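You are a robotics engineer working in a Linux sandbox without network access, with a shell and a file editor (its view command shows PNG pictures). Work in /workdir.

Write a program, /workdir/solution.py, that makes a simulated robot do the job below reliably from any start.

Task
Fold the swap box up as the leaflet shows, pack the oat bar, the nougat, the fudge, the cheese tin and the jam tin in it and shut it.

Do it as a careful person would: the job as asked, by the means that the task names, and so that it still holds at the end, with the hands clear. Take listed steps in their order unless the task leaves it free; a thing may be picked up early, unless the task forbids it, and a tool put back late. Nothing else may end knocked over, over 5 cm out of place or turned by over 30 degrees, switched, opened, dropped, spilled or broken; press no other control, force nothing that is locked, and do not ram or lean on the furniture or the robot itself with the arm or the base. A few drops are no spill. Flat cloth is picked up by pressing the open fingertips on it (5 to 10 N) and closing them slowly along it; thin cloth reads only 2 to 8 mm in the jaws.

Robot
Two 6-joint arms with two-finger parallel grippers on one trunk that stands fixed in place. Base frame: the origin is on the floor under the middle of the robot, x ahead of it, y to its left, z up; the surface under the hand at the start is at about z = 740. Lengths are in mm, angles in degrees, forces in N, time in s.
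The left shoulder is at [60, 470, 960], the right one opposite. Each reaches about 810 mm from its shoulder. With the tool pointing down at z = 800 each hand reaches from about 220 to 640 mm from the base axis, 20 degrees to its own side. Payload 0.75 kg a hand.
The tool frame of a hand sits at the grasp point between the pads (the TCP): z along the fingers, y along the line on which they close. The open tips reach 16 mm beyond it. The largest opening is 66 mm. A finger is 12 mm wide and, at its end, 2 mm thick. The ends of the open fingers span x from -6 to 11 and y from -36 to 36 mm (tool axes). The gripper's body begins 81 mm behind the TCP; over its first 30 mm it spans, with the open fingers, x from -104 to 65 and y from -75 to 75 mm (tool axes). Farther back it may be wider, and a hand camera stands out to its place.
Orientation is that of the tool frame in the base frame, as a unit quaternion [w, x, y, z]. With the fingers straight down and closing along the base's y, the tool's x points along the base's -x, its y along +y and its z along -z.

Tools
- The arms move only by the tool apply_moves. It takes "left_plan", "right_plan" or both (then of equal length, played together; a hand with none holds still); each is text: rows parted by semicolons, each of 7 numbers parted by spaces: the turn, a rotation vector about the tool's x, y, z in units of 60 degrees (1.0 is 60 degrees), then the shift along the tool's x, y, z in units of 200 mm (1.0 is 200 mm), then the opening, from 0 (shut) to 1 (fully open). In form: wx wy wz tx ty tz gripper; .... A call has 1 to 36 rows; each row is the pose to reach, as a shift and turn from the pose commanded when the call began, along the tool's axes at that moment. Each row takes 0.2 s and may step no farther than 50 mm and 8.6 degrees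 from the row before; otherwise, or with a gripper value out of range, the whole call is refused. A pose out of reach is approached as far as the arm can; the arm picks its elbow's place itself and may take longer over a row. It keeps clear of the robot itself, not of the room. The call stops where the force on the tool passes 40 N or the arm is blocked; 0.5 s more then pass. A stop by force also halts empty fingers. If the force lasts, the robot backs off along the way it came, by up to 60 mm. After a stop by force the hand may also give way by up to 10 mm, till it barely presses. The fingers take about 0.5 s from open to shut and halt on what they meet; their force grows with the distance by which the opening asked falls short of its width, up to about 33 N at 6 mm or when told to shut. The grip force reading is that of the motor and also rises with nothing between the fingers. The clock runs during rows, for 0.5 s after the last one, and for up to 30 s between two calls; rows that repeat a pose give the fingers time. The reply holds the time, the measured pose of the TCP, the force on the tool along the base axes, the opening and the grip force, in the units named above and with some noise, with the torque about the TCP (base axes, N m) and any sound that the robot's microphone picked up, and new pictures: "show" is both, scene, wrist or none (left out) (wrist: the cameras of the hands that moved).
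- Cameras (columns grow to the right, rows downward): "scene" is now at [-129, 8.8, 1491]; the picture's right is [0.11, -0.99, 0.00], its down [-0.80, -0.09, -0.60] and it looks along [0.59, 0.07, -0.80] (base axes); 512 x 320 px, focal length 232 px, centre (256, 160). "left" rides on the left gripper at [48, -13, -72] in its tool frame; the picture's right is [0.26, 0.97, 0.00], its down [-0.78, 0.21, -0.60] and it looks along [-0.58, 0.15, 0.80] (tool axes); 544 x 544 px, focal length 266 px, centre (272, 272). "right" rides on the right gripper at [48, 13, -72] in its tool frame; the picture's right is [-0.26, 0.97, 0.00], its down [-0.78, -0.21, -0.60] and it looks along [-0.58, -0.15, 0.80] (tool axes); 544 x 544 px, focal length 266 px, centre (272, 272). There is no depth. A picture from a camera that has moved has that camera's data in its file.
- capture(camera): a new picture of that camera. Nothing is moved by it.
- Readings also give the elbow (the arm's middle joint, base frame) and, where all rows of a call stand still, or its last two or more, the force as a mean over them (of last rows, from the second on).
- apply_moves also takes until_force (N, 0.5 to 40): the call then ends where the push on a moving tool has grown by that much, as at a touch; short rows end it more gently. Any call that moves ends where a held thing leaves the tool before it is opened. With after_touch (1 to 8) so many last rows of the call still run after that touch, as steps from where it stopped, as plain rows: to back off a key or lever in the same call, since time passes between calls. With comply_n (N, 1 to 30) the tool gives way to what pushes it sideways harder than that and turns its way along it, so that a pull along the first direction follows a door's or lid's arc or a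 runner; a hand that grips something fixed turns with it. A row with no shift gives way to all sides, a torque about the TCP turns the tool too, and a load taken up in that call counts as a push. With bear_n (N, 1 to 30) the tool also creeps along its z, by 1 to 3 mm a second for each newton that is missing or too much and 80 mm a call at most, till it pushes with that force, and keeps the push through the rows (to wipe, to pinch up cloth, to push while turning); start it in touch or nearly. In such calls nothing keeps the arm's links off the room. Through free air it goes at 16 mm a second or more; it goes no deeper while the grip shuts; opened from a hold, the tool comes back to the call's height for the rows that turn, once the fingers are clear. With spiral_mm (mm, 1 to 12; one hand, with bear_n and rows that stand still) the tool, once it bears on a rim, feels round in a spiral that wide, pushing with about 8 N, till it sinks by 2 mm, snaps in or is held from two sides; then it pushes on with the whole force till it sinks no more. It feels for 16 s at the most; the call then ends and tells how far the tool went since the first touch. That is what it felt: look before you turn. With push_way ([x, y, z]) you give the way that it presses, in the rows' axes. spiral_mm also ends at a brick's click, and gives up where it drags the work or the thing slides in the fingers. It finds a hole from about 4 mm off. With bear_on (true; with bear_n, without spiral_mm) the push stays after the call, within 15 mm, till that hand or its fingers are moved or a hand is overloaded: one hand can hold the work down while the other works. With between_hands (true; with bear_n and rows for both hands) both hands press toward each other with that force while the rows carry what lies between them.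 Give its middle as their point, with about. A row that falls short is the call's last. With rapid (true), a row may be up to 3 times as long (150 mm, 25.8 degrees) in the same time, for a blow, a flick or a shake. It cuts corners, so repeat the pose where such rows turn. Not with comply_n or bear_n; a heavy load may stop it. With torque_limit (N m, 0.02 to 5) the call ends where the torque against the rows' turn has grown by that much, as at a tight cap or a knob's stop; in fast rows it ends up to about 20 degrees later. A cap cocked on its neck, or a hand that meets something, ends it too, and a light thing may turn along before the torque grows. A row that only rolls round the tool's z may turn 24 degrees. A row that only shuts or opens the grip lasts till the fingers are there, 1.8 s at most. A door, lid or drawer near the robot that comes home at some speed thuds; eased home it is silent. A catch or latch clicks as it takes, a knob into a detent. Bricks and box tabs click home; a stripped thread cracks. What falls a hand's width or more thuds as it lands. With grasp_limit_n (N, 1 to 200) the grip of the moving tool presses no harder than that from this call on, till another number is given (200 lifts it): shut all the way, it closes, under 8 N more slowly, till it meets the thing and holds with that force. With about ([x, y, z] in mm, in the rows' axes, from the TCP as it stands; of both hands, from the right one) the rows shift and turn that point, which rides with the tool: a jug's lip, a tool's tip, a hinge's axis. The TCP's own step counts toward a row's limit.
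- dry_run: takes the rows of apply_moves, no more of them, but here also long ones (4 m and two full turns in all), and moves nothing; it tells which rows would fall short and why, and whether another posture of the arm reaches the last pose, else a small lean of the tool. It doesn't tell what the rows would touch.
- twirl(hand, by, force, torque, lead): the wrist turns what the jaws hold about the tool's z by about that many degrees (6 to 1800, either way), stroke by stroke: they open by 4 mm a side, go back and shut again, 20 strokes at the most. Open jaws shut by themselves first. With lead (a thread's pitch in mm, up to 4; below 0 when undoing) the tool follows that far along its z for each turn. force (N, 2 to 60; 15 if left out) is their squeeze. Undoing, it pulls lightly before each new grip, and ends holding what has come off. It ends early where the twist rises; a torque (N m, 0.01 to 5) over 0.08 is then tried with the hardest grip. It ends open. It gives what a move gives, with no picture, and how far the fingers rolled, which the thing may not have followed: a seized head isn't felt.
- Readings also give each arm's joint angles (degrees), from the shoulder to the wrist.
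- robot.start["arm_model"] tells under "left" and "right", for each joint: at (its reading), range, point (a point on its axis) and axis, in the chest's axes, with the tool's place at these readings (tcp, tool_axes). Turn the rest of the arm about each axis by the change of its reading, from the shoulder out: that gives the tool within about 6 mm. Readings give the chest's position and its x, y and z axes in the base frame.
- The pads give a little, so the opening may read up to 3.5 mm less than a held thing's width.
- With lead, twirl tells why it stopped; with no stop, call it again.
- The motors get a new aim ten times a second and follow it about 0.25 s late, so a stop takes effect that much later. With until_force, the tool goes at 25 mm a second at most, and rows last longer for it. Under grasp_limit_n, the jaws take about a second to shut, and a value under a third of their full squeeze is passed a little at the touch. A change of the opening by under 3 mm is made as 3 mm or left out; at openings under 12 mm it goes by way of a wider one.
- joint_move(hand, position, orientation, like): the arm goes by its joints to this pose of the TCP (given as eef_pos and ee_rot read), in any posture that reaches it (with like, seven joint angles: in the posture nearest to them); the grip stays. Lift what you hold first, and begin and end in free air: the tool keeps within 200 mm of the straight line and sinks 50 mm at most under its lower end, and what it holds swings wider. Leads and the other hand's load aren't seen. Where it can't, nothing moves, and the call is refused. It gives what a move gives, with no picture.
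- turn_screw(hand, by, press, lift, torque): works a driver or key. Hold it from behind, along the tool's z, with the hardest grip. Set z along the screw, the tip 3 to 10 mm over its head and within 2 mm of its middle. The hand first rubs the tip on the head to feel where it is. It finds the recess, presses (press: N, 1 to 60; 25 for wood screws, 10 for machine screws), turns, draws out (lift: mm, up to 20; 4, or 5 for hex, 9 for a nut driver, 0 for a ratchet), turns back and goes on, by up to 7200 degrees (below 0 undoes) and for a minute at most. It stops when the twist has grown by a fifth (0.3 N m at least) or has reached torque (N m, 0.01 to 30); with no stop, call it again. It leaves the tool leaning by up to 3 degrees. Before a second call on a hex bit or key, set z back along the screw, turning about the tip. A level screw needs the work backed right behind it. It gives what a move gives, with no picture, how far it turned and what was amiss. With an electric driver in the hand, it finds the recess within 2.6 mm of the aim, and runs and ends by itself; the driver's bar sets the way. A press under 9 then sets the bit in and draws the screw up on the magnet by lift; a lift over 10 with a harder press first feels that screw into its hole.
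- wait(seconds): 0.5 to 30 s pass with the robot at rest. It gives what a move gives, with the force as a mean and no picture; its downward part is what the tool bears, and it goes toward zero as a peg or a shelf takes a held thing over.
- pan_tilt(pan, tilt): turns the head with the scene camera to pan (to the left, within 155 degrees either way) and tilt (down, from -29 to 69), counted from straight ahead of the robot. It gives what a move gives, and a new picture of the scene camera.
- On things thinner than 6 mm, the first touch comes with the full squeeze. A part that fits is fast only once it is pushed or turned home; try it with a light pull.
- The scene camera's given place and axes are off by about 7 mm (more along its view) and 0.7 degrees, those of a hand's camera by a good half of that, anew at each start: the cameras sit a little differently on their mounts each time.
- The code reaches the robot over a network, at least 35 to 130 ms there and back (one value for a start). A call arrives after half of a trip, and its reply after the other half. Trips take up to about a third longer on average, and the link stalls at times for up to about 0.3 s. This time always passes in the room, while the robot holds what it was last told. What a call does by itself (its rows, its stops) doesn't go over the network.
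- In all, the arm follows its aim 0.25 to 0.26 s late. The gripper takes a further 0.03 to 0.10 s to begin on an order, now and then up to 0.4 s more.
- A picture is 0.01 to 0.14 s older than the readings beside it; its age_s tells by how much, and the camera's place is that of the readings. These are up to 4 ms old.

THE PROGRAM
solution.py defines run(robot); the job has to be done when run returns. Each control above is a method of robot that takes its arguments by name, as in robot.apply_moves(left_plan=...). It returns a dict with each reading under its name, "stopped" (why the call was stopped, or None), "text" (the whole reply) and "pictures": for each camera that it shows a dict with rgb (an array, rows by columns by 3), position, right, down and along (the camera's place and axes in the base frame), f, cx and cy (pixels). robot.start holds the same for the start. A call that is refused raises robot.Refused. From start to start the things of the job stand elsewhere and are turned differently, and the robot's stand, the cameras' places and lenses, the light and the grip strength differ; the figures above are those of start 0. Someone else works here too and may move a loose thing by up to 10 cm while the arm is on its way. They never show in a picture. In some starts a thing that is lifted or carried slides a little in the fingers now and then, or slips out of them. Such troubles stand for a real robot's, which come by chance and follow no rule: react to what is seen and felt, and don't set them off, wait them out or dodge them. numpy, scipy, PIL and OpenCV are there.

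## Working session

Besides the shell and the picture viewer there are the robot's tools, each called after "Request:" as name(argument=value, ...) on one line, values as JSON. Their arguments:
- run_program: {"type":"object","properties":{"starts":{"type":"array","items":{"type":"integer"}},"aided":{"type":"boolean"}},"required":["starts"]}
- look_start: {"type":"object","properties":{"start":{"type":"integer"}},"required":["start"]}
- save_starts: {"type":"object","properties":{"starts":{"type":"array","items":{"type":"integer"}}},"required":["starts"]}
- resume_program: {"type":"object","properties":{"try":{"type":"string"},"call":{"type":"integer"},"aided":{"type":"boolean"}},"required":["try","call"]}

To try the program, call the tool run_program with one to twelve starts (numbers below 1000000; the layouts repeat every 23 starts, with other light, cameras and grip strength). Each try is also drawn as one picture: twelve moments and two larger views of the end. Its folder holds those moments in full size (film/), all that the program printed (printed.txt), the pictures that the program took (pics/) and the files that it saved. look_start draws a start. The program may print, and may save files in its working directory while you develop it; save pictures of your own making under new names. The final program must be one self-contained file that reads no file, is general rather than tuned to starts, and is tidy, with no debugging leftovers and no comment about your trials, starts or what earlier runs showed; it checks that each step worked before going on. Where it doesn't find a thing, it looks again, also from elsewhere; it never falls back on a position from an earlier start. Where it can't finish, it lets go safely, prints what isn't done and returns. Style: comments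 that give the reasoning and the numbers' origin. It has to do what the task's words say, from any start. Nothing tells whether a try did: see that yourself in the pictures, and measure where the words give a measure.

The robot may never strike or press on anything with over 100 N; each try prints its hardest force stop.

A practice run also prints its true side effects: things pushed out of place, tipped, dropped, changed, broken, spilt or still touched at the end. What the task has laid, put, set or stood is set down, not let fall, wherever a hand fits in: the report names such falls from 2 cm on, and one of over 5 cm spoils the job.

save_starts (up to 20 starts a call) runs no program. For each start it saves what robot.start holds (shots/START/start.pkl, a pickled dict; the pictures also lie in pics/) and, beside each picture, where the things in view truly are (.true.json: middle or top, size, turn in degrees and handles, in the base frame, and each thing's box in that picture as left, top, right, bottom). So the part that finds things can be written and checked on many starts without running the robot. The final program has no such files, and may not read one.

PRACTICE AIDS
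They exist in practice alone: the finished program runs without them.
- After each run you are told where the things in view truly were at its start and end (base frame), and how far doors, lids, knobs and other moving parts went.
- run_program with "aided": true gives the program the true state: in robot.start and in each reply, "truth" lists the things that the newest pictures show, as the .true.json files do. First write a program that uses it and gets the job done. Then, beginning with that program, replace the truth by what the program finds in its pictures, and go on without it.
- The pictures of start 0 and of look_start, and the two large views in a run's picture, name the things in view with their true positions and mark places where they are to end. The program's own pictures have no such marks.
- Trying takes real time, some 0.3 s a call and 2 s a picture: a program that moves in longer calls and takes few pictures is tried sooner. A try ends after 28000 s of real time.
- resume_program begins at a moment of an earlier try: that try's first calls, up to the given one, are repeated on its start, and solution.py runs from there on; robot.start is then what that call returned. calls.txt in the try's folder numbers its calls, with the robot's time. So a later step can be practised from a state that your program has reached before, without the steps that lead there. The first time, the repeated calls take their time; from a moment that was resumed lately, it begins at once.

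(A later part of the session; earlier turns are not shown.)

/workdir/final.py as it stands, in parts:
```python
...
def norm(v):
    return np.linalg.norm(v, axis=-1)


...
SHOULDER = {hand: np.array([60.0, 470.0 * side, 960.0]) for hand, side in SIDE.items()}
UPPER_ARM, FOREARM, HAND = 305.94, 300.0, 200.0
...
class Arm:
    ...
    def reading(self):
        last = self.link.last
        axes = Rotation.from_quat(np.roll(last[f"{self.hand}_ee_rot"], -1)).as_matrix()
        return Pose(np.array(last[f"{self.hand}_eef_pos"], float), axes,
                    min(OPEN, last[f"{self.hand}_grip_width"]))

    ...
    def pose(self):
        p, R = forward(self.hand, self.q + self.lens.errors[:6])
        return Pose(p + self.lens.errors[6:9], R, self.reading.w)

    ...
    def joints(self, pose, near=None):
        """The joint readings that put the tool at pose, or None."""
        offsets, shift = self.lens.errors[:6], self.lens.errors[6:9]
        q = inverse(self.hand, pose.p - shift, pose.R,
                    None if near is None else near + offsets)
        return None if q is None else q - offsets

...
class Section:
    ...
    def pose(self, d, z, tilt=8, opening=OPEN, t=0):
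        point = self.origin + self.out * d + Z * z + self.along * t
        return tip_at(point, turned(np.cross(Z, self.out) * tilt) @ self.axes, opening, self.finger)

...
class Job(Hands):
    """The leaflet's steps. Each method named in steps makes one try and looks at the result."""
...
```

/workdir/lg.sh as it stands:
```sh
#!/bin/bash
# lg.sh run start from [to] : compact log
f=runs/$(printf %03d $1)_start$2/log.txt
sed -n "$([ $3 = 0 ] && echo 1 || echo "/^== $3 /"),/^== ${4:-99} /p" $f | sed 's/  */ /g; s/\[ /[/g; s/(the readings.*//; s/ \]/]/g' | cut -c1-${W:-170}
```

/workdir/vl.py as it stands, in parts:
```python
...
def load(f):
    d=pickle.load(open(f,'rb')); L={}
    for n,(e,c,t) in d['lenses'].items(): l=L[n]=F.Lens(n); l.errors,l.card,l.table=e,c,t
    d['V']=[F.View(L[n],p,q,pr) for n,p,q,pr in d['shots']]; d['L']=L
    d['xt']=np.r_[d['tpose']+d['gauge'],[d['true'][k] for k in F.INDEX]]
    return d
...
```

```bash
cd /workdir; sed -n 420,720p src/p4.py; cat src/dev.py
```

```text
        left.go(*[lifting(slope) for slope in range(30, 101, 5)])
        left.go(*[lifting(slope) for slope in range(100, 24, -8)])
        left.go(moved(left.want, box.way(0, 8, -12)), moved(left.want, box.way(0, 75, 15)))
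        right.go(tipped(0), load=0)
        self.release_wall()
        self.look(OVER_LID)

    def flap(self):
        arm = self.left
        self.carry(AT_LID[LEFT])
        self.brace(HOLD_LID, OVER_LID)
        box = self.box
        start = box["flap"], box["back_wall"], box["lid"]

        def pinch(flap, back_wall, lid, opening=0, radius=14):
            hinge, along, inward = box.lid_frame(back_wall, lid)
            point = hinge + along * LID + (along * cos(flap) + inward * sin(flap)) * radius
            return self.from_behind(point, back_wall + lid + flap, opening, 0)

        self.expected = {"back_wall": 27, "flap": 56}
        self.reach(arm, pinch(*start, OPEN, 70))
        arm.go(pinch(*start, OPEN), step=15)
        self.pinch_card(arm)
        arm.go(*[pinch(*angles) for angles in np.linspace(start, (115, 24, 3), 17)[1:]], turn=8.2)
        arm.go(pinch(85, 25, 2), pinch(58, 26, 0), pinch(58, 26, 0, 40), STAY,
               pinch(58, 26, 0, 40, 75), turn=8.2)
        self.look(OVER_LID)

    # Packing

    def is_sighted(self, thing):
        return thing.name in self.sightings and self.sightings[thing.name].mark > SURE

    def search(self, thing):
        """Look over the table and into the box, noting also the things still to come."""
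        inside = tuple(self.box.origin[:2])
        for aim in ((330, -250), (500, -250), inside, (400, -400), (400, -100), (250, -250),
                    (600, -250)):
            lean = (25, 60, 0) if aim is inside else (8, 0, 0)
            self.aim_camera(self.right, np.r_[aim, TABLE], 330, lean)
            view = self.view(self.right)
            for other in THINGS:
                known = self.sightings.get(other.name)
                if other.name not in self.finished and not self.is_sighted(other):
                    seen = sight(view, other, np.r_[aim, TABLE + THING_HEIGHT + 1], 220)
                    if seen.mark > (known.mark if known else 0.4):
                        self.sightings[other.name] = seen
            if self.is_sighted(thing):
                break
        if thing.name not in self.sightings:
            raise Trouble(f"the {thing.name} isn't in sight")

    def inspect(self, thing, grasp, near):
        """Look at a thing from 62 mm behind its grasp, where it shows between the fingers."""
        arm, hover = self.right, Pose(grasp.p - grasp.R[:, 2] * 62, grasp.R, OPEN)
        if norm(arm.want.p - hover.p) > 20:
            self.reach(arm, hover)
        # Glare on a label moves off it when the camera moves.
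        for shift in (0, Z * 40 + unit(level(SHOULDER[arm.hand] - hover.p)) * Y * 60):
            arm.go(moved(hover, shift), STAY)
            seen = sight(self.view(arm), thing, near, 130)
            if seen.mark > SURE:
                return seen
        return None

    def plan(self, thing, seen):
        """A grasp of the thing and the pose that sets it down level, both within reach.

        The jaws close across a bar. The hand leans along it as far as the reach calls
        for, and across it only if it must; more than 15 degrees would miss its side.
        A thing that can't go straight to its slot is first moved to a free place.
        """
        arm, opening = self.right, min(OPEN, thing.size[1] + 26)

        def grasp(top, heading, along, across):
            axes = turned(Z * (heading - 90)) @ turned(-Y * across) @ leaning(along, 90)
            # The lowest corner of a fingertip ends 2 to 3.5 mm over the ground.
            clear = max(3.5 + 5 * sin(along), 2 + opening / 2 * sin(abs(across)))
            middle, depth = top - Z * THING_HEIGHT / 2, THING_HEIGHT / 2 - clear
            return tip_at(middle - axes[:, 2] * depth / axes[2, 2], axes, opening)

        others = [s.top for name, s in self.sightings.items() if name != thing.name]
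        spare = max(grid((400, -260, TABLE + THING_HEIGHT), (60, 90), 30),
                    key=lambda place: min([norm(place - top) for top in others], default=0))
        slot = self.box.point(*thing.slot, CARD + THING_HEIGHT)
        headings = range(-150, 181, 30) if is_tin(thing) else (seen.heading, seen.heading + 180)
        leans = list(product(range(0, 36, 5), (0,) if is_tin(thing) else (0, -8, 8, -15, 15)))
        # A tin lies so near the front wall that the fingers can't lean back far.
        for top, turn, most in ((slot, self.box.yaw, 15 if is_tin(thing) else 35), (spare, 0, 35)):
            for heading, (along, across) in sorted(product(headings, leans), key=lambda option: (
                    option[1][0] + 2.5 * abs(option[1][1]) - 4 * sin(option[0]))):
                pick = grasp(seen.top, heading, along, across)
                put = grasp(top, 90 + turn, along, across)
                path = [moved(pick, Z * 75), pick, *between(pick, put, 100, 45)]
                if along <= most and arm.room(path) > 0:
                    return pick, put, top
        raise Trouble(f"the {thing.name} is out of reach")

    def route(self, thing, pick, put):
        """A thing stays low until it has to pass the walls, so that a slip is a short fall."""
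        gate = -HALF_V - 60
        if self.box.local(pick.p)[1] < gate:
            before = moved(put, self.box.way(0, min(0, gate - self.box.local(put.p)[1])))
            path = [moved(pick, Z * 30), moved(before, Z * 28), moved(before, Z * 65)]
        else:
            path = [moved(pick, Z * 68)]
        # It goes down as soon as it is 10 mm past the inner wall, and so misses the ears.
        inside = min(0, -74 + thing.size[0] / 2 - thing.slot[1])
        early = moved(put, self.box.way(0, inside))
        return path + [moved(early, Z * 62), moved(early, Z * 22), moved(put, Z * 16)]

    def is_stowed(self, thing, seen):
        """Near its slot, and clear of where the wings and the flap come down."""
        middle, half = self.box.local(seen.top)[:2], np.array(thing.size) / 2
        if not is_tin(thing):
            half = np.abs(turned(Z * (seen.heading - self.box.yaw))[:2, :2]) @ half
        return (abs(middle[0]) + half[0] < 91 and middle[1] - half[1] > -76
                and middle[1] + half[1] < 94 and norm(middle - thing.slot) < 18)

    def pack(self, thing):
        arm = self.right
        self.carry(AT_PACK)
        if norm(self.left.want.p - PARKED["left"]) > 20:
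            self.park(self.left)
        if not self.is_sighted(thing):
            self.search(thing)
        seen = self.sightings.pop(thing.name)
        pick, put, top = self.plan(thing, seen)

        # It may have been moved since: the last look comes just before the grasp.
        now = self.inspect(thing, pick, seen.top)
        if now is None:
            return
        if self.is_stowed(thing, now):
            return self.finished.add(thing.name)
        turn = (now.heading - seen.heading + 90) % 180 - 90
        if norm(now.top - seen.top) > 15 or abs(turn) > 15:
            self.sightings[thing.name] = now._replace(mark=1)
            return
        turn = turned(Z * turn)
        pick = Pose(now.top + turn @ (pick.p - seen.top), turn @ pick.R, pick.w)
        arm.go(moved(pick, -pick.R[:, 2] * 45), pick, step=12)
        # Under so light a grip, a fingertip that rests on the ground can't slide.
        for lift in (0, 2.5, 2.5):
            arm.by(Z * lift)
            arm.grip(0, force=thing.grip)
            width = arm.pose.w
            if width < thing.size[1] + 3:
                break
        if abs(width - thing.size[1]) > 7:
            raise Trouble(f"the {thing.name} isn't in the jaws")

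        arm.carrying = True
        arm.go(*[pose._replace(w=0) for pose in self.route(thing, pick, put)], step=20)
        if arm.pose.w < width - 6:
            raise Trouble(f"the {thing.name} has slipped out")
        arm.land(3)
        arm.carrying = False
        arm.go(Pose(w=min(OPEN, width + 8)), STAY, load=0)
        arm.by(-put.R[:, 2] * 62, step=15)
        arm.take_height()
        now = self.inspect(thing, put, top)
        if now and self.is_stowed(thing, now):
            self.finished.add(thing.name)
        elif now:
            self.sightings[thing.name] = now._replace(mark=1)

    # Shutting

    def is_shut(self):
        return "lid" in self.finished and self.box["lid"] > 90 and self.box["flap"] > 70

    def shut(self):
        """Swing the lid over, tuck its flap in behind the inner wall and press it home."""
        self.look(OVER_LID)
        slope = self.box["back_wall"] + self.box["lid"]
        if slope < 105:         # beyond that, the lid is in the way of the front wall
            self.carry(AT_PACK)
        self.expected = {"back_wall": 88, "lid": 94, "flap": 85}
        if slope < 170:
            self.swing_lid()
            for _ in range(3):
                self.tuck_flap()
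                if self.press_lid() < 22:       # on top of the wall, the flap leaves 30 mm
                    break
        else:                   # the flap is in already
            self.reach(self.right, self.on_lid(170, flap=0))
            self.press_lid()
        self.leave()
        self.link.call("wait", seconds=3)       # a lid that doesn't hold has risen by then
        self.look(FROM_FRONT)

    def swing_lid(self):
        """The left fingertips raise the back wall by the lid, and bend that to 66 degrees."""
        left, right, box = self.left, self.right, self.box

        def pushing(back_wall, lid, slope, up, gap=CARD):
            hinge, along, inward = box.lid_frame(back_wall, lid)
            return tip_at(hinge + along * up - inward * gap, leaning(90 - slope, box.yaw - 90))

        def stop(tilt):
            return self.before_front(2 + tilt / 60, 20 + 0.3 * tilt, 32, tilt)

        # A lid that has been bent before is pushed near its hinge, so that it bends no more.
        lid, bent = box["lid"], min(box["lid"] + 8, 55)
        start = box["back_wall"], lid, 22, 152 if lid < 10 else 50
        raised = np.linspace(start, (90, bent, 26, start[3] - 12), 10)
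        first = pushing(*start, gap=12)
        self.park(left)
        # The right hand holds a wide open box down. Before the lid gets to it, it leans
        # out of the way, and stays as a stop.
        if lid < 20:
            self.pinch_wall()
        else:
            self.reach(right, moved(stop(55), box.way(0, -25)))
            right.go(stop(55), step=10)
        self.reach(left, moved(first, box.way(0, 55, 15)))
        left.go(first)
        right.go(load=-Z * 4 * (lid < 20))
        left.go(*[pushing(*step) for step in raised], pushing(90, max(bent, 18), 28, 140), step=12)
        if lid < 20:
            right.go(stop(0), STAY, *[stop(tilt) for tilt in (15, 30, 45, 55)], load=0)
        left.go(*[pushing(90, max(bent, angle), 26 + angle / 4, up)
                  for angle, up in ((28, 138), (40, 132), (50, 120), (60, 105))], step=10)
        right.by(box.way(0, -70, 10))
        left.go(pushing(90, 66, 42, 100), step=5)
        # The right hand takes the lid over, and the left becomes a stop behind the box.
        right.go(tip_at(box.point(0, -150, 160), self.on_lid(156).R), self.on_lid(156, gap=35),
                 self.on_lid(161), step=20)
        left.go(pushing(90, 66, 42, 100, gap=50), tip_at(box.point(0, 135, 110), left.want.R))
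        behind = partial(tip_at, axes=leaning(10, box.yaw - 90, 180), opening=OPEN)
        left.jump(behind(box.point(0, 135, 110)))
        left.go(behind(box.point(0, 125, 12)), behind(box.point(0, 100, 12)), step=15)
        left.land(8)
        left.go(load=box.way(0, -5, -18))
        right.go(self.on_lid(161, lean=10), step=8, turn=5)

    def on_lid(self, slope, flap=None, down=28, lean=30, gap=3.5):
        """The right hand with a finger on the lid and, given its angle, one on the flap.

        Both are on the outside, the one 28 mm from the flap's crease and the other down.
        """
        hinge, along, inward = self.box.lid_frame(90, slope - 90)
        crease = hinge + along * LID
        upper = crease - along * 28 - inward * gap
        if flap is None:
            return tip_at(upper, self.astride(0, lean).R)
        lower = (crease + (along * cos(flap) + inward * sin(flap)) * down
                 + (along * sin(flap) - inward * cos(flap)) * 3.5)
        span = upper - lower
        axes = frame(np.cross(span, self.box.way(1, 0)), span)
        return tip_at((upper + lower) / 2, axes, norm(span))

    def tuck_flap(self):
        right = self.right
        right.go(self.on_lid(161, 20), self.on_lid(161, 50), step=8, turn=5, load=0)
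        # At 112 degrees the flap's end passes inside the inner wall.
        right.drive(*[self.on_lid(161, flap) for flap in (65, 80, 95, 112)], step=5, turn=5,
                    load=self.box.way(0, 8), most=20)
        right.go(self.on_lid(166, 112), self.on_lid(171, 112), step=4)
        # The lower finger draws up the flap as it lets go, to clear the wall's top.
        right.go(self.on_lid(172, 100, 17), self.on_lid(174, 60, 17), self.on_lid(176, 10),
                 step=4, turn=4, load=0)

    def press_lid(self):
        """Press the lid down, and tell how far above the walls it has stopped."""
        right = self.right
        right.go(self.on_lid(179, flap=0), step=5)
        right.land(12)
        right.bear(20)
        gap = self.box.local(right.tip())[2] - WALL - CARD
        if gap < 7:     # a thing under the flap or a wing would hold the lid 14 mm up
            self.finished.add("lid")
            self.box = self.box.bent(**self.expected)
            del self.expected["back_wall"]
        return gap


def run(robot):
    job = Job(robot)
    steps = list(job.steps())
    for k, (_, done, attempt) in enumerate(steps):
        if not job.achieve(done, attempt):
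            print("Not done: " + ", ".join(name.replace("_", " ") for name, *_ in steps[k:]))
            break
    else:
        print("The box is folded, packed and shut.")
    job.leave()


# ======================= development hooks (not part of the final program) =======================
import sys,os,pickle,copy,time
np.set_printoptions(precision=1,suppress=True,linewidth=200)
SHORT=dict(zip(INDEX,'Ls Lfe Lbe Rs Rfe Rbe fw wt iw bw lid flap Lw Rw'.split()))
TN={'swap box '+k.replace('_',' ').replace('flap','lid flap').replace(' wing',' lid wing'):k for k in INDEX}
class D: n=0; job=None; true={k:0 for k in INDEX}; shown=dict(true); fresh=set(); tpose=np.zeros(3); gauge=np.zeros(3); things={}; pics=[]; hist={}; step=0; tilt=0; lastbox=None
def log(*a):
    with open('log.txt','a') as f: print(*a,file=f)
def note(r):
    T={t['name']:t for t in r.get('truth') or []}
    for n,t in T.items():
        if n in TN and 'now' in t: D.true[TN[n]]=t['now']; D.fresh.add(TN[n])
        if n in [x.name for x in THINGS]: D.things[n]=t
    if 'swap box' in T:
        import lib; O,B=lib.boxpose(r); D.tpose=np.r_[O[:2],bearing(*B[:2,0])]; D.tilt=T['swap box']['tilt']
def changes():
    o=' '.join(f'{SHORT[k]}={v:.0f}' for k,v in D.true.items() if abs(v-D.shown[k])>1.5); D.shown={k:v if abs(v-D.shown[k])>1.5 else D.shown[k] for k,v in D.true.items()}
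    if D.lastbox is None or np.abs(D.tpose-D.lastbox).max()>2: o+=f' box{D.tpose.round().astype(int)}'; D.lastbox=D.tpose
    return o+(f' TILT{D.tilt:.0f}' if D.tilt>2 else '')
def where():
    f=sys._getframe(2); o=[]
    while f:
        if isinstance(f.f_locals.get('self'),Hands) and f.f_code.co_name not in('achieve','dev_achieve','dev_look'): o.append(f'{f.f_code.co_name}:{f.f_lineno}' if not o else f.f_code.co_name)
        f=f.f_back
    return o
_call=Link.call
def dev_call(self,name,**kw):
    r=_call(self,name,**kw); D.n+=1; note(r); j=D.job; w=where(); import lib
    a=j.left if 'left_plan' in kw else j.right; B=j.box.axes if j.box else np.eye(3); ch=changes(); x=lib.extra(r)
    quiet=w and w[0].split(':')[0] in('reach','rise','park','aim_camera','calibrate','touch','brace')
    if ch or x or not quiet: log(f"#{D.n} {'<'.join(w[:2])} {a.hand[0].upper()} e{np.round((a.pose.p-a.want.p)@B).astype(int)} F{np.round(np.array(r[a.hand+'_force'])@B).astype(int)} w{a.pose.w:.1f} {'H%.0f '%norm(r[a.other.hand+'_force']) if a.other.pressing and norm(r[a.other.hand+'_force'])>27 else ''}{ch}"+(' !!'+x[:170] if x else ''))
    q=a.q
    if name=='apply_moves' and min(*(q-LOWEST),*(HIGHEST-q))<2.5: log('  LIMIT',q)
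    return r
Link.call=dev_call
def dev_picture(self,camera):
    r=self.robot.capture(camera=camera); note(r); return r['pictures'][camera]
Link.picture=dev_picture
_vinit=View.__init__
def dev_vinit(self,lens,picture,q=None,pressing=False): D.pics.append((lens.name,picture,q,pressing)); _vinit(self,lens,picture,q,pressing)
View.__init__=dev_vinit
def keep(tag,**d):
    j=D.job; os.makedirs('looks',exist_ok=True)
    pickle.dump(dict(d,shots=D.pics,lenses={l.name:(l.errors,l.card,l.table) for l in(j.scene,j.left.lens,j.right.lens)},true=dict(D.true),fresh=set(D.fresh),tpose=D.tpose,gauge=D.gauge,things=dict(D.things)),open(f'looks/{D.n:04d}_{tag}.pkl','wb')); D.pics=[]
_cal=Hands.calibrate
def dev_cal(self):
    D.pics=[]; _cal(self)
    if self.box: D.gauge=self.box.state[:3]-D.tpose
    keep('cal'); log('cal',self.box and self.box.state[:3],D.tpose,D.share,self.scene.errors,self.left.lens.errors,self.right.lens.errors)
Hands.calibrate=dev_cal
_agree=agreement
def agreement(views): D.share=' '.join(f'{v.met}/{v.seen}' for v in views); return _agree(views)
_look=Hands.look
def dev_look(self,stand=None):
    D.pics=[]; prior,exp=self.box.state,dict(self.expected); v=self.view
    def view(arm=None):
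        if arm is None: D.fresh=set()
        return v(arm)
    self.view=view
    try: _look(self,stand)
    finally:
        del self.view; keep('look',prior=prior,expected=exp,got=self.box.state); d=self.box.state[:3]-D.tpose-D.gauge
        bad=np.abs(d).max()>4 or any(k in D.fresh and abs(self.box[k]-D.true[k])>5 for k in INDEX if k in exp)
        log(f"#{D.n} look {self.box.state[:3].round().astype(int)} d{d} {D.share} "+' '.join(f"{SHORT[k]}:{self.box[k]:.0f}/{D.true[k]:.0f}{'' if k in D.fresh else '?'}" for k in exp),changes(),'BADLOOK'*int(bad))
Hands.look=dev_look
_sight=sight
def sight(view,thing,middle,half):
    s=_sight(view,thing,middle,half); t=D.things.get(thing.name); j=D.job
    if D.pics: keep('thing',name=thing.name,middle=middle,half=half,box=j.box.state)
    if s.mark>.4 or half<140: log(f"#{D.n} sight {thing.name} {s.top[:2]} {s.heading:.0f} mark {s.mark:.2f} uv{j.box.local(s.top)[:2].round()}",t and f"d{s.top[:2]-t['centre'][:2]-D.gauge[:2]} z{t['centre'][2]} yaw{t['yaw']} tilt{t.get('tilt')}")
    return s
_recover=Hands.recover
_tinit=Trouble.__init__
def dev_trouble(self,*a): log(f'#{D.n} TROUBLE',*a,where()[:3]); _tinit(self,*a)
Trouble.__init__=dev_trouble
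def snapshot(j):
    return copy.deepcopy(dict(t=j.link.last['t'],step=D.step,clicks=j.link.clicks,box=j.box and j.box.state,expected=j.expected,finished=j.finished,sightings={k:tuple(v) for k,v in j.sightings.items()},
      lenses=[(l.errors,l.card,l.table) for l in(j.scene,j.left.lens,j.right.lens)],arms=[(tuple(a.want),tuple(a.command),a.way,a.load,a.carrying) for a in(j.left,j.right)],D=(D.n,D.true,D.shown,D.tpose,D.gauge,D.things)))
def run(robot):
    j=D.job=Job(robot); first=0; note(robot.start)
    if robot.start['t']>0:
        H=pickle.load(open(open('/workdir/resume.txt').read().split()[0]+'/state.pkl','rb')); s=min(H.values(),key=lambda s:abs(s['t']-robot.start['t']))
        first=s['step']; j.link.clicks=s['clicks']; j.box=Box(s['box']); j.expected=s['expected']; j.finished=s['finished']; j.sightings={k:Sighting(*v) for k,v in s['sightings'].items()}
        for l,v in zip((j.scene,j.left.lens,j.right.lens),s['lenses']): l.errors,l.card,l.table=v
        for a,(w,c,a.way,a.load,a.carrying) in zip((j.left,j.right),s['arms']): a.want,a.command=Pose(*w),Pose(*c)
        D.n,D.true,D.shown,D.tpose,D.gauge,D.things=s['D']; D.hist={k:v for k,v in H.items() if k<=D.n}
    steps=list(j.steps()); mode=open('/workdir/mode.txt').read().split()
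    if 'relook' in mode: j.expected={'back_wall':88,'lid':94,'flap':85}; j.look(FROM_FRONT)
    if 'pack' in mode:
        j.carry=lambda p:None; steps=steps[:1]+[('bring',lambda:j.lies_at((338,62),15),lambda:j.bring((338,62)))]+steps[13:18]
    try:
        for k,(name,done,attempt) in list(enumerate(steps))[first:]:
            D.step=k; log(f'== {k} {name} @{D.n} t{j.link.last["t"]:.0f}')
            def marked():
                D.hist[D.n]=snapshot(j); log(f'-- try @{D.n}'); attempt()
            if not j.achieve(done,marked): print('NOT DONE',k,name,'@',D.n); log('NOT DONE'); break
        else: print('DONE'); log('== DONE')
        j.leave()
    finally: pickle.dump(D.hist,open('state.pkl','wb'))
```

```bash
cd /workdir; cat > t59.py <<'E'
import pickle,sys,glob,numpy as np
from final import *
np.set_printoptions(precision=1,suppress=True,linewidth=200)
class R: Refused=Exception
for f in sorted(glob.glob('shots/*/start.pkl'),key=lambda s:int(s.split('/')[1])):
    if len(sys.argv)>1 and f.split('/')[1] not in sys.argv[1:]: continue
    r=R(); r.start=pickle.load(open(f,'rb')); j=Job(r)
    for a in (j.left,j.right):
        q=a.q; w=a.reading.p-a.reading.R[:,2]*HAND-SHOULDER[a.hand]
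        print(f.split('/')[1],a.hand[0],a.reading.p,q,np.array(r.start[a.hand+'_joint angles']),'span %.1f'%norm(w),'d %.1f'%norm(a.pose.p-a.reading.p), a.joints(a.want,q) is None)
E
python3 t59.py 59 0 13 36; ls shots; ls runs/088_start59 runs/088_start49; cat runs/088_start59/printed.txt | head -20
```

```text
0 l [351.6  10.9 979.1] [-57.6  43.8  37.8   0.   99.5 -57.2] [57.6 43.9  0.  37.7  0.1 99.5 57.2] span 589.8 d 0.0 False
0 r [ 402.1 -338.8 1068.1] [21.   1.8 86.3 -0.1 92.7 20.9] [21.   1.8  0.  86.3  0.  92.7 20.8] span 480.8 d 0.0 False
13 l [ 350.2   38.8 1011. ] [-56.1  36.4  44.9   0.1  99.6 -55.7] [56.1 36.5  0.  44.9  0.  99.6 55.7] span 580.1 d 0.0 False
13 r [ 348.5 -310.7 1054.6] [28.9 -5.3 97.1 -0.  88.8 28.7] [29.  -5.1  0.  97.  -0.1 89.  28.7] span 443.8 d 0.0 False
59 l [352.5   4.5 991.4] [-57.9  56.6  10.8  -0.  115.6 -57.5] [ 57.9  56.6   0.   10.8   0.  115.6  57.5] span 606.0 d 0.9 True
59 r [ 426.  -376.6  971.1] [14.4  6.1 99.6 -0.2 75.1 14.1] [14.4  6.2  0.  99.5 -0.1 75.1 14.1] span 435.0 d 0.0 False
0
1
10
11
12
13
14
15
16
17
18
19
2
3
4
5
59
6
7
8
9
runs/088_start49:
calls.txt
film
film.png
pics
printed.txt
solution.py

runs/088_start59:
calls.txt
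film
film.png
pics
printed.txt
solution.py
Backing off: a pose is out of reach
Backing off: a pose is out of reach
Backing off: a pose is out of reach
Backing off: a pose is out of reach
Backing off: a pose is out of reach
Backing off: a pose is out of reach
Backing off: a pose is out of reach
Backing off: a pose is out of reach
Not done: finding the blank, right side, left side, left back ear, left front ear, right back ear, right front ear, front wall, inner wall, back wall, right wing, left wing, flap, packing the oat bar, packing the nougat, packing the fudge, packing the cheese tin, packing the jam tin, shutting the lid
The left hand stays where it is: a pose is out of reach
```

```bash
cd /workdir; for s in 48 49 52 54 55 21 51 53 22; do echo "== $s"; cat runs/088_start$s/printed.txt | cut -c1-150 | uniq -c; done; head -5 runs/088_start49/calls.txt | cut -c1-300; wc -l runs/088_start49/calls.txt; ls runs/088_start49/pics | wc -l
```

```text
== 48
      1 Backing off: a pose is out of reach
      1 Backing off: stopped in row 12 (left hand): the force on the tool passed its limit at 40 N (the readings are from after the stop); the commanded pose 
      1 Backing off: stopped in row 8 (left hand): the force on the tool passed its limit at 41 N (the readings are from after the stop); the commanded pose i
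      1 Backing off: stopped in row 14 (left hand): the force on the tool passed its limit at 41 N (the readings are from after the stop); the commanded pose 
      2 Backing off: stopped in row 12 (left hand): the force on the tool passed its limit at 40 N (the readings are from after the stop); the commanded pose 
      1 Backing off: stopped in row 8 (left hand): the force on the tool passed its limit at 43 N (the readings are from after the stop); the commanded pose i
      1 Backing off: stopped in row 15 (left hand): the force on the tool passed its limit at 41 N (the readings are from after the stop); the commanded pose 
      1 Backing off: stopped in row 2 (left hand): the force on the tool passed its limit at 40 N (the readings are from after the stop); the commanded pose i
      1 Not done: shutting the lid
== 49
      1 The box is folded, packed and shut.
== 52
      1 Backing off: a pose is out of reach
      1 Backing off: stopped in row 12 (left hand): the force on the tool passed its limit at 40 N (the readings are from after the stop); the commanded pose 
      1 Backing off: stopped in row 6 (left hand): the force on the tool passed its limit at 40 N (the readings are from after the stop); the commanded pose i
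      1 Backing off: stopped in row 16 (left hand): the arm was blocked (hand on something outside); the commanded pose is now the measured one
      1 Backing off: stopped in row 2 (left hand): the force on the tool passed its limit at 48 N (the readings are from after the stop); the commanded pose i
      1 Backing off: stopped in row 4 (left hand): the force on the tool passed its limit at 40 N (the readings are from after the stop); the commanded pose i
      1 Backing off: stopped in row 2 (left hand): the force on the tool passed its limit at 64 N (the readings are from after the stop); the commanded pose i
      1 Backing off: stopped in row 2 (left hand): the force on the tool passed its limit at 47 N (the readings are from after the stop); the commanded pose i
      1 Backing off: stopped in row 2 (left hand): the force on the tool passed its limit at 50 N (the readings are from after the stop); the commanded pose i
      1 Not done: shutting the lid
== 54
      1 The box is folded, packed and shut.
== 55
      1 Backing off: a pose is out of reach
      1 Backing off: stopped in row 12 (left hand): the force on the tool passed its limit at 40 N (the readings are from after the stop); the commanded pose 
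      1 Backing off: stopped in row 8 (left hand): the force on the tool passed its limit at 42 N (the readings are from after the stop); the commanded pose i
      6 Backing off: a pose is out of reach
      1 Not done: shutting the lid
== 21
      1 The box is folded, packed and shut.
== 51
      2 Backing off: a pose is out of reach
      1 Backing off: stopped in row 12 (left hand): the force on the tool passed its limit at 40 N (the readings are from after the stop); the commanded pose 
      1 Backing off: stopped in row 6 (left hand): the force on the tool passed its limit at 40 N (the readings are from after the stop); the commanded pose i
      1 Backing off: stopped in row 14 (left hand): the arm was blocked; the commanded pose is now the measured one
      1 Backing off: stopped in row 16 (left hand): the arm was blocked; the commanded pose is now the measured one
      1 Backing off: a pose is out of reach
      1 Backing off: stopped in row 12 (left hand): the force on the tool passed its limit at 40 N (the readings are from after the stop); the commanded pose 
      1 Backing off: stopped in row 8 (left hand): the force on the tool passed its limit at 43 N (the readings are from after the stop); the commanded pose i
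      1 Backing off: stopped in row 15 (left hand): the force on the tool passed its limit at 42 N (the readings are from after the stop); the commanded pose 
      1 Not done: shutting the lid
== 53
      1 Backing off: a pose is out of reach
      1 Backing off: stopped in row 12 (left hand): the force on the tool passed its limit at 40 N (the readings are from after the stop); the commanded pose 
      1 Backing off: stopped in row 7 (left hand): the arm was blocked; the commanded pose is now the measured one
      1 Backing off: stopped in row 15 (left hand): the force on the tool passed its limit at 41 N (the readings are from after the stop); the commanded pose 
      1 Backing off: stopped in row 2 (left hand): the force on the tool passed its limit at 43 N (the readings are from after the stop); the commanded pose i
      1 Backing off: stopped in row 2 (left hand): the force on the tool passed its limit at 40 N (the readings are from after the stop); the commanded pose i
      1 Backing off: a pose is out of reach
      1 Backing off: stopped in row 2 (left hand): the force on the tool passed its limit at 45 N (the readings are from after the stop); the commanded pose i
      1 Backing off: stopped in row 2 (left hand): the force on the tool passed its limit at 55 N (the readings are from after the stop); the commanded pose i
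      1 Not done: shutting the lid
== 22
      6 Backing off: a pose is out of reach
      1 Not done: right wing, left wing, flap, packing the oat bar, packing the nougat, packing the fudge, packing the cheese tin, packing the jam tin, shutti
1 1.3 s pan_tilt
2 3.1 s apply_moves
3 5.5 s apply_moves
4 5.5 s capture
5 8.9 s apply_moves
854 runs/088_start49/calls.txt
344
```

```bash
cd /workdir; ls runs/088_start49/pics | grep png | tr '\n' ' ' | cut -c1-3000; cat runs/088_start49/pics/$(ls runs/088_start49/pics | grep json | sed -n 100p) | cut -c1-600; tail -75 runs/088_start22/calls.txt | awk '{printf "%s:%s:%s ", $1,$2,$4}'
```

```text
000_left.png 000_right.png 000_scene.png 001_scene.png 004_scene.png 007_left.png 011_left.png 014_left.png 018_left.png 022_left.png 025_left.png 029_left.png 033_left.png 039_right.png 042_right.png 046_right.png 049_right.png 053_right.png 057_right.png 060_right.png 064_right.png 066_scene.png 075_scene.png 076_left.png 090_scene.png 091_left.png 092_right.png 116_scene.png 117_left.png 118_right.png 139_scene.png 140_left.png 141_right.png 153_scene.png 154_left.png 167_scene.png 168_left.png 169_right.png 191_scene.png 192_left.png 193_right.png 214_scene.png 215_left.png 216_right.png 228_scene.png 229_left.png 242_scene.png 243_left.png 244_right.png 256_scene.png 257_left.png 258_right.png 274_scene.png 275_left.png 276_right.png 288_scene.png 289_left.png 290_right.png 302_scene.png 303_left.png 304_right.png 317_scene.png 318_left.png 319_right.png 329_scene.png 330_left.png 333_scene.png 334_left.png 345_scene.png 346_left.png 347_right.png 359_scene.png 360_left.png 361_right.png 372_scene.png 373_left.png 374_right.png 386_scene.png 387_left.png 388_right.png 399_scene.png 400_left.png 401_right.png 412_scene.png 413_left.png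 414_right.png 424_scene.png 425_left.png 426_right.png 437_scene.png 438_left.png 439_right.png 459_scene.png 460_left.png 461_right.png 472_scene.png 473_left.png 474_right.png 484_scene.png 485_left.png 496_scene.png 497_left.png 498_right.png 523_scene.png 524_left.png 525_right.png 540_scene.png 541_left.png 542_right.png 562_scene.png 563_left.png 564_right.png 572_scene.png 573_left.png 574_right.png 584_scene.png 585_left.png 586_right.png 600_scene.png 601_left.png 602_right.png 613_scene.png 614_left.png 615_right.png 626_scene.png 627_left.png 628_right.png 642_scene.png 643_left.png 644_right.png 652_scene.png 653_left.png 654_right.png 664_scene.png 665_left.png 666_right.png 677_scene.png 678_left.png 679_right.png 690_scene.png 691_left.png 692_right.png 706_scene.png 707_left.png 708_right.png 716_scene.png 717_left.png 718_right.png 728_scene.png 729_left.png 730_right.png 744_scene.png 745_left.png 746_right.png 750_right.png 754_right.png 765_right.png 769_right.png 772_right.png 776_right.png 788_right.png 793_right.png 804_right.png 809_right.png 821_right.png 827_right.png 839_right.png 842_scene.png 843_left.png 844_right.png 891_scene.png 892_right.png 
{"position": [288.2, 213.0, 806.7], "right": [0.6326, 0.761, -0.144], "down": [0.4393, -0.1995, 0.8759], "along": [0.6378, -0.6173, -0.4604], "f": 265.9, "cx": 272.0, "cy": 272.0, "age_s": 0.09}
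667:1031.8:apply_moves 668:1035.1:apply_moves 669:1036.6:apply_moves 670:1039.0:apply_moves 671:1040.3:apply_moves 672:1042.1:apply_moves 673:1043.5:apply_moves 674:1044.2:apply_moves 675:1044.3:capture 676:1044.3:capture 677:1044.4:capture 678:1050.7:apply_moves 679:1052.1:apply_moves 680:1053.3:apply_moves 681:1054.4:apply_moves 682:1058.1:apply_moves 683:1065.1:apply_moves 684:1065.9:apply_moves 685:1065.9:capture 686:1066.0:capture 687:1068.6:apply_moves 688:1070.5:apply_moves 689:1071.7:apply_moves 690:1073.1:apply_moves 691:1074.0:apply_moves 692:1075.0:apply_moves 693:1075.8:apply_moves 694:1077.2:apply_moves 695:1078.4:apply_moves 696:1079.8:apply_moves 697:1080.6:apply_moves 698:1080.6:capture 699:1080.7:capture 700:1080.8:capture 701:1083.9:apply_moves 702:1085.2:apply_moves 703:1087.6:apply_moves 704:1089.0:apply_moves 705:1090.7:apply_moves 706:1091.5:apply_moves 707:1092.3:apply_moves 708:1092.3:capture 709:1092.4:capture 710:1092.5:capture 711:1098.8:apply_moves 712:1100.2:apply_moves 713:1101.3:apply_moves 714:1102.5:apply_moves 715:1106.1:apply_moves 716:1113.2:apply_moves 717:1113.9:apply_moves 718:1114.0:capture 719:1114.1:capture 720:1116.7:apply_moves 721:1120.1:apply_moves 722:1121.6:apply_moves 723:1124.0:apply_moves 724:1125.3:apply_moves 725:1127.1:apply_moves 726:1128.5:apply_moves 727:1129.2:apply_moves 728:1129.3:capture 729:1129.3:capture 730:1129.4:capture 731:1135.7:apply_moves 732:1137.1:apply_moves 733:1138.3:apply_moves 734:1139.4:apply_moves 735:1143.0:apply_moves 736:1150.0:apply_moves 737:1150.8:apply_moves 738:1150.9:capture 739:1151.0:capture 740:1152.2:apply_moves 741:1154.4:apply_moves 
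```

```bash
cd /workdir; cat > mo.py <<'E'
import sys,cv2,numpy as np,glob
# mo.py cols scale x0 y0 x1 y1 files...
c,s=int(sys.argv[1]),float(sys.argv[2]); x0,y0,x1,y1=map(int,sys.argv[3:7]); ims=[]
for f in sys.argv[7:]:
    i=cv2.resize(cv2.imread(f)[y0:y1,x0:x1],None,fx=s,fy=s,interpolation=cv2.INTER_CUBIC); cv2.putText(i,f.split('/')[1][9:]+' '+f.split('/')[-1][:-4],(3,12),0,.42,(0,0,255),1); ims.append(i)
while len(ims)%c: ims.append(ims[0]*0)
cv2.imwrite('/tmp/mo.png',np.vstack([np.hstack(ims[k:k+c]) for k in range(0,len(ims),c)]))
E
P=runs/088_start49/pics; python3 mo.py 4 1.2 60 60 360 260 $P/{562,584,600,613,626,642,652,664,677,690,706,716}_scene.png
```

```text
(no output)
```

View /tmp/mo.png

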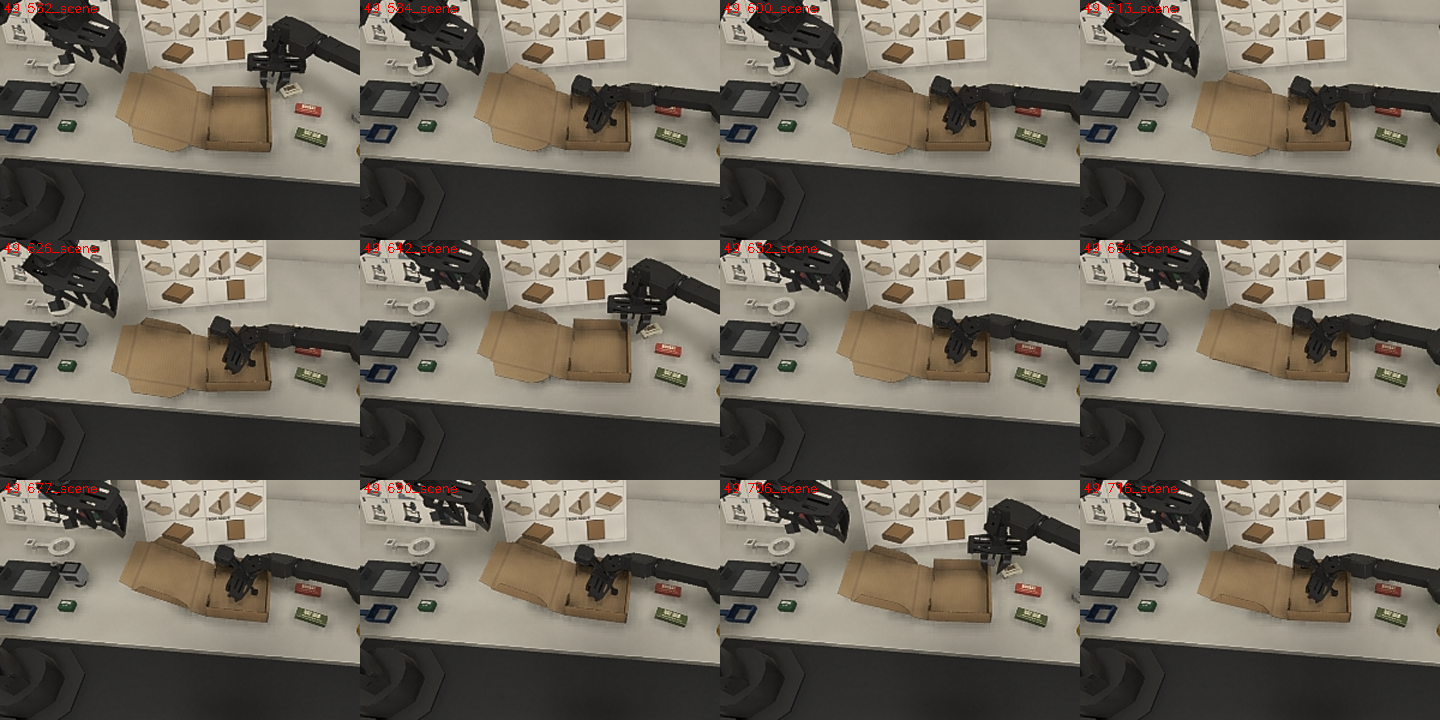

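```bash
cd /workdir; P=runs/088_start49/pics; python3 mo.py 4 4 100 120 180 180 $P/{562,600,613,626}_scene.png; sed -n 1,200p fake2.py; W=150 ./lg.sh 87 36 10 11 | head -70
```

```text
"""offline stand-in for final.py: follows commands exactly, warns on reach / joint limits / clearances"""
import sys,json,pickle,copy,numpy as np
import final as F
from final import *
np.set_printoptions(precision=0,suppress=True,linewidth=200)
F.STIFFNESS*=8
class Fake:
    class Refused(Exception): pass
    def __init__(s,start):
        s.start=pickle.load(open(f'/workdir/shots/{start}/start.pkl','rb')); s.T={t['name']:t for t in json.load(open(f'/workdir/shots/{start}/pics/000_scene.true.json'))['things']}
        s.st={h:Pose(np.array(s.start[h+'_eef_pos']),Rotation.from_quat(np.roll(s.start[h+'_ee_rot'],-1)).as_matrix(),66.) for h in SIDE}; s.n=s.t=0; s.said={}; s.q={h:inverse(h,*s.st[h][:2]) for h in SIDE}
    def chk(s,w):
        for h in SIDE:
            q=inverse(h,*s.st[h][:2],s.q[h])
            if q is None: w['reach '+h]=s.st[h].p; continue
            if np.abs(q-s.q[h]).max()>45: w['jerk '+h]=q-s.q[h]
            s.q[h]=q
            if min(*(q-LOWEST),*(HIGHEST-q))<3 or q[2]>152: w['joint '+h]=q
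            P,r=spheres(h,s.st[h]); d=norm(np.maximum(P[:,[0,2]]-DECK,0))-r
            for k,z,lim in(('table',(P[10:,2]-r[10:]).min()-740,22),('parts',(norm(P-np.clip(P,[335,475,0],[485,600,822]))-r).min(),25),('deck',d.min(),10)):
                if z<lim: w[k+' '+h]=min(z,w.get(k+' '+h,99))
            c=norm(P-np.clip(P,[335,475,0],[485,600,822]))-r
            if 'why' in sys.argv and c.min()<12: print('     ',s.n+1,c.argmin(),c.min().round(),P[c.argmin()],s.st[h].R[:,0].round(1)*10)
        (P,r),(Q,t)=[spheres(h,s.st[h]) for h in SIDE]; d=(norm(P[:,None]-Q)-r[:,None]-t).min()
        if d<12: w['hands']=min(d,w.get('hands',99))
    def rep(s,w):
        s.n+=1; f=sys._getframe(); o=[]
        while f:
            if isinstance(f.f_locals.get('self'),Hands): o.append(f'{f.f_code.co_name}:{f.f_lineno}')
            f=f.f_back
        for k,v in w.items():
            if s.n-s.said.get(k,-99)>6 or k[:5]=='parts': print('  WARN',s.n,o[:3],k,np.round(v,0))
            s.said[k]=s.n
        r=dict(s.start); r.update(stopped=None,text='click' if o and o[0].startswith('inner_wall') else '',t=s.t); names=[x.split(':')[0] for x in o]
        for h in SIDE:
            p,R,g=s.st[h]; q=s.q[h]; k=-SIDE[h]
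            if g<1: g=9 if 'pinch_wall' in names else 5 if 'squeeze' in names else s.width if 'pack' in names and h=='right' else 2
            r.update({h+'_eef_pos':p,h+'_ee_rot':np.roll(Rotation.from_matrix(R).as_quat(),1),h+'_grip_width':g,h+'_joint angles':[k*q[0],q[1],0,q[2],k*q[3],q[4],k*q[5]]})
        return r
    def apply_moves(s,left_plan=None,right_plan=None,**kw):
        h='left' if left_plan else 'right'; p0,R0,_=s.st[h]; w={}; prev=np.zeros(7)
        for r in np.array([[float(v) for v in r.split()] for r in (left_plan or right_plan).split(';')]):
            assert norm(r[3:6]-prev[3:6])*200<50.01 and norm(turn_of(turned(prev[:3]*60).T@turned(r[:3]*60)))<8.6; prev=r
            p,R,g=p0+R0@r[3:6]*200,R0@turned(r[:3]*60),r[6]*66
            if 'bear_n' in kw: p[2]+=743-min((p+R@[0,k*g/2,16])[2] for k in(-1,1))
            s.st[h]=Pose(p,R,g); s.chk(w); s.t+=.2
        s.t+=.5
        return s.rep(w)
    def wait(s,seconds): return s.rep({})
    def pan_tilt(s,**kw): return s.rep({})
class J(Job):
    skew=0
    def calibrate(s):
        t=s.link.robot.T['swap box']; s.park(s.right); s.park(s.left)
        for a in s.arms.values():
            for x,y,z,*l in CALIBRATION[a.hand]: a.jump(Pose(np.array([x,y,TABLE+z]),leaning(*l),OPEN))
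            s.park(a)
        s.box=Box(np.r_[t['centre'][:2],t['yaw'],np.zeros(14)])
    def drag(s,place): super().drag(place); s.box=s.box.placed(s.box.origin,YAW+s.skew)
    def look(s,stand=None):
        if stand: s.aim_camera(s.arms[stand.hand],s.box.point(stand.u,stand.v),*stand[3:])
        s.box=s.box.bent(**s.expected); s.expected={}
    def view(s,arm=None): return None
    def pack(s,t): s.link.robot.width=t.size[1]; super().pack(t)
    def inspect(s,thing,grasp,near): s.cur=Sighting(near,90 if near[1]>-50 else s.link.robot.T.get(thing.name,{'yaw':90})['yaw'],1); r=super().inspect(thing,grasp,near); s.cur=None; return r
def fsight(view,thing,middle,half):
    if getattr(job,'cur',None): return job.cur
    t=job.link.robot.T.get(thing.name,{'centre':[400,-300],'yaw':90}); return Sighting(np.r_[t['centre'][:2],759],t['yaw'],1)
F.sight=fsight
if __name__=='__main__':
    f=Fake(int(sys.argv[1])); job=J(f); job.skew=float(sys.argv[2]) if len(sys.argv)>2 else 0
    for name,done,attempt in job.steps():
        if not job.achieve(done,attempt,4): print('NOT DONE',name); break
    job.leave(); print('calls',f.n,'t',round(f.t))
== 10 right_wing @415 t813
-- try @415
#422 aim_camera:1132<look L e[-1 1 -1] F[1 -1 2] w66.0 box[408 33 2]
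#422 look [406 39 3] d[0.1 0.5 -0.1] 150/156 165/168 3/3 
#425 wing:1620 L e[-1 -4 -2] F[-2 0 3] w66.0 
#426 wing:1621 L e[0 -3 -3] F[0 2 4] w1.8 
#427 wing:1622 L e[2 0 -3] F[9 0 -7] w1.9 bw=32 lid=-6 flap=-28 Rw=122
#428 wing:1623 L e[0 -1 -1] F[1 1 -6] w29.8 bw=30 flap=-11 Rw=61
#430 reach:1195<aim_camera L e[-2 2 -2] F[4 -4 2] w65.8 lid=-3
#431 look [406 40 3] d[0.1 -0.1 0.] 150/156 164/166 7/7 bw:27/30 Rw:60/61 
-- try @431
#434 squeeze:1587<wing L e[0 -4 0] F[9 1 -7] w65.8 
#435 squeeze:1589<wing L e[1 0 1] F[8 1 -6] w53.9 bw=35 lid=-1
#436 squeeze:1590<wing L e[7 4 3] F[11 2 -4] w28.4 bw=33 flap=-8 Rw=107 box[407 37 4]
#437 squeeze:1590<wing L e[4 5 1] F[10 3 -4] w28.4 Rw=112
#438 squeeze:1590<wing L e[3 4 0] F[9 3 -2] w28.4 
#439 squeeze:1590<wing L e[2 3 0] F[7 2 -2] w28.6 Rw=113
#440 squeeze:1592<wing L e[5 4 -1] F[11 3 -1] w4.3 bw=37 lid=-6 Rw=172
#441 squeeze:1598<wing L e[1 -2 -1] F[0 0 -5] w66.0 bw=27 Rw=92
#442 rise:1187<reach L e[-1 0 -1] F[1 0 -6] w66.0 lid=-2
#444 look [405 43 6] d[0.6 -0.1 0.] 150/156 166/166 7/7 bw:25/27 Rw:90/92 
== 11 left_wing @444 t874
```

View /tmp/mo.png

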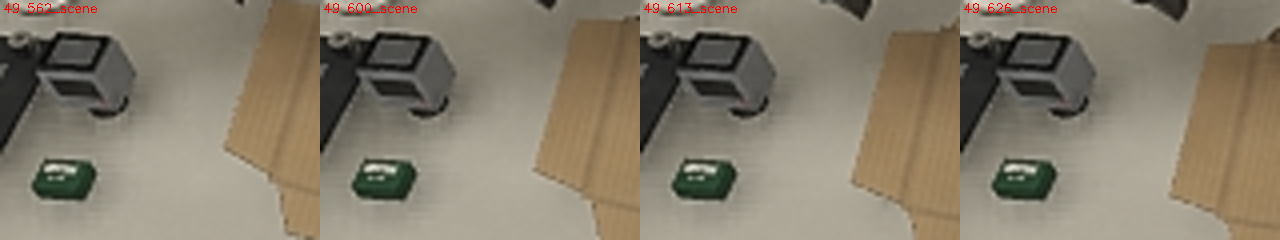

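```bash
cd /workdir; P=runs/088_start49/pics; python3 mo.py 8 2 100 115 180 185 $P/{004,437,472,496,523,540,562,642,652,664,677,690,706,716,728,744,842,891}_scene.png
```

```text
(no output)
```

View /tmp/mo.png

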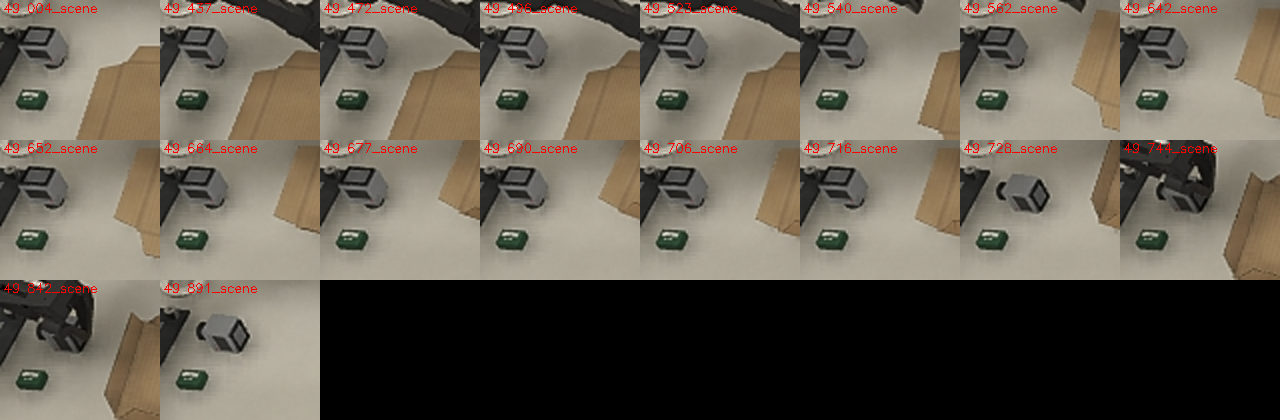

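```bash
cd /workdir; cat > chg.py <<'E'
import sys,cv2,glob,json,numpy as np
from final import *
# change in the region left of the box between successive scene pictures
for st in sys.argv[2:]:
    fs=sorted(glob.glob(f'runs/{sys.argv[1]}_start{st}/pics/*_scene.png'))[2:]
    cam=json.load(open(fs[0][:-3]+'json'))
    P=np.array([[x,y,z] for x in(330,490) for y in (480,600) for z in (740,822)])-cam['position']
    uv=np.c_[P@cam['right'],P@cam['down']]/(P@cam['along'])[:,None]*cam['f']+[cam['cx'],cam['cy']]
    x0,y0=uv.min(0).astype(int); x1,y1=uv.max(0).astype(int); x1+=10
    ims=[cv2.imread(f)[y0:y1,x0:x1] for f in fs[-22:]]
    o=[]
    for f,i in zip(fs[-22:],ims):
        i=cv2.resize(i,(70,60),interpolation=cv2.INTER_CUBIC); cv2.putText(i,f.split('/')[-1][:-10],(1,58),0,.35,(0,0,255),1); o.append(i)
    globals().setdefault('rows',[]).append(np.hstack(o))
cv2.imwrite('/tmp/mo.png',np.vstack(rows))
E
python3 chg.py 088 48 52 54 55 21; for s in 23 33 36 37 38 39 40 41 42 47 50 57; do W=150 ./lg.sh 87 $s 11 13 | grep -B1 -A3 "== 12" | grep look | tr '\n' ' ' | cut -c1-220; echo; done
```

```text
#505 look [434 39 -1] d[0.4 0.7 -0.4] 145/151 135/139 20/24 bw:25/27 Lw:95/93  

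#509 look [432 37 -1] d[2.1 -1.1 0.1] 147/151 160/160 30/36 bw:23/26 Lw:87/172?  

#484 look [437 32 -2] d[1.3 -0.4 -0.1] 147/153 158/162 8/8 bw:25/27 Lw:89/81 BADLOOK 

#510 look [439 39 -2] d[1.8 0.6 -0.3] 145/151 157/160 27/29 bw:24/27 Lw:91/92  

#539 look [438 39 -1] d[0.2 -0.4 -0.] 147/151 161/161 11/11 bw:23/25 Lw:88/86  

#514 look [438 36 -2] d[1. -0.6 -0.2] 145/151 155/157 8/8 bw:24/27 Lw:92/92  

#473 look [435 40 -1] d[2.4 0.1 -0.] 148/152 163/169 7/8 bw:23/25 Lw:89/172?  

#536 look [437 37 -3] d[0.9 -0.4 0.] 145/151 150/155 29/36 bw:24/26 Lw:93/93  

#503 look [438 39 -2] d[1. 0.6 0.] 147/150 128/136 13/13 bw:25/27 Lw:86/83  

#553 look [437 39 -3] d[1.5 -0.5 0.2] 140/146 149/153 7/7 bw:20/24 Lw:94/95  

#493 look [435 34 -1] d[1.1 0. 0.] 136/151 144/155 9/10 bw:24/27 Lw:93/92  

#503 look [440 37 -3] d[1.7 0.3 0.1] 143/149 162/163 33/33 bw:20/23 Lw:87/172?  
```

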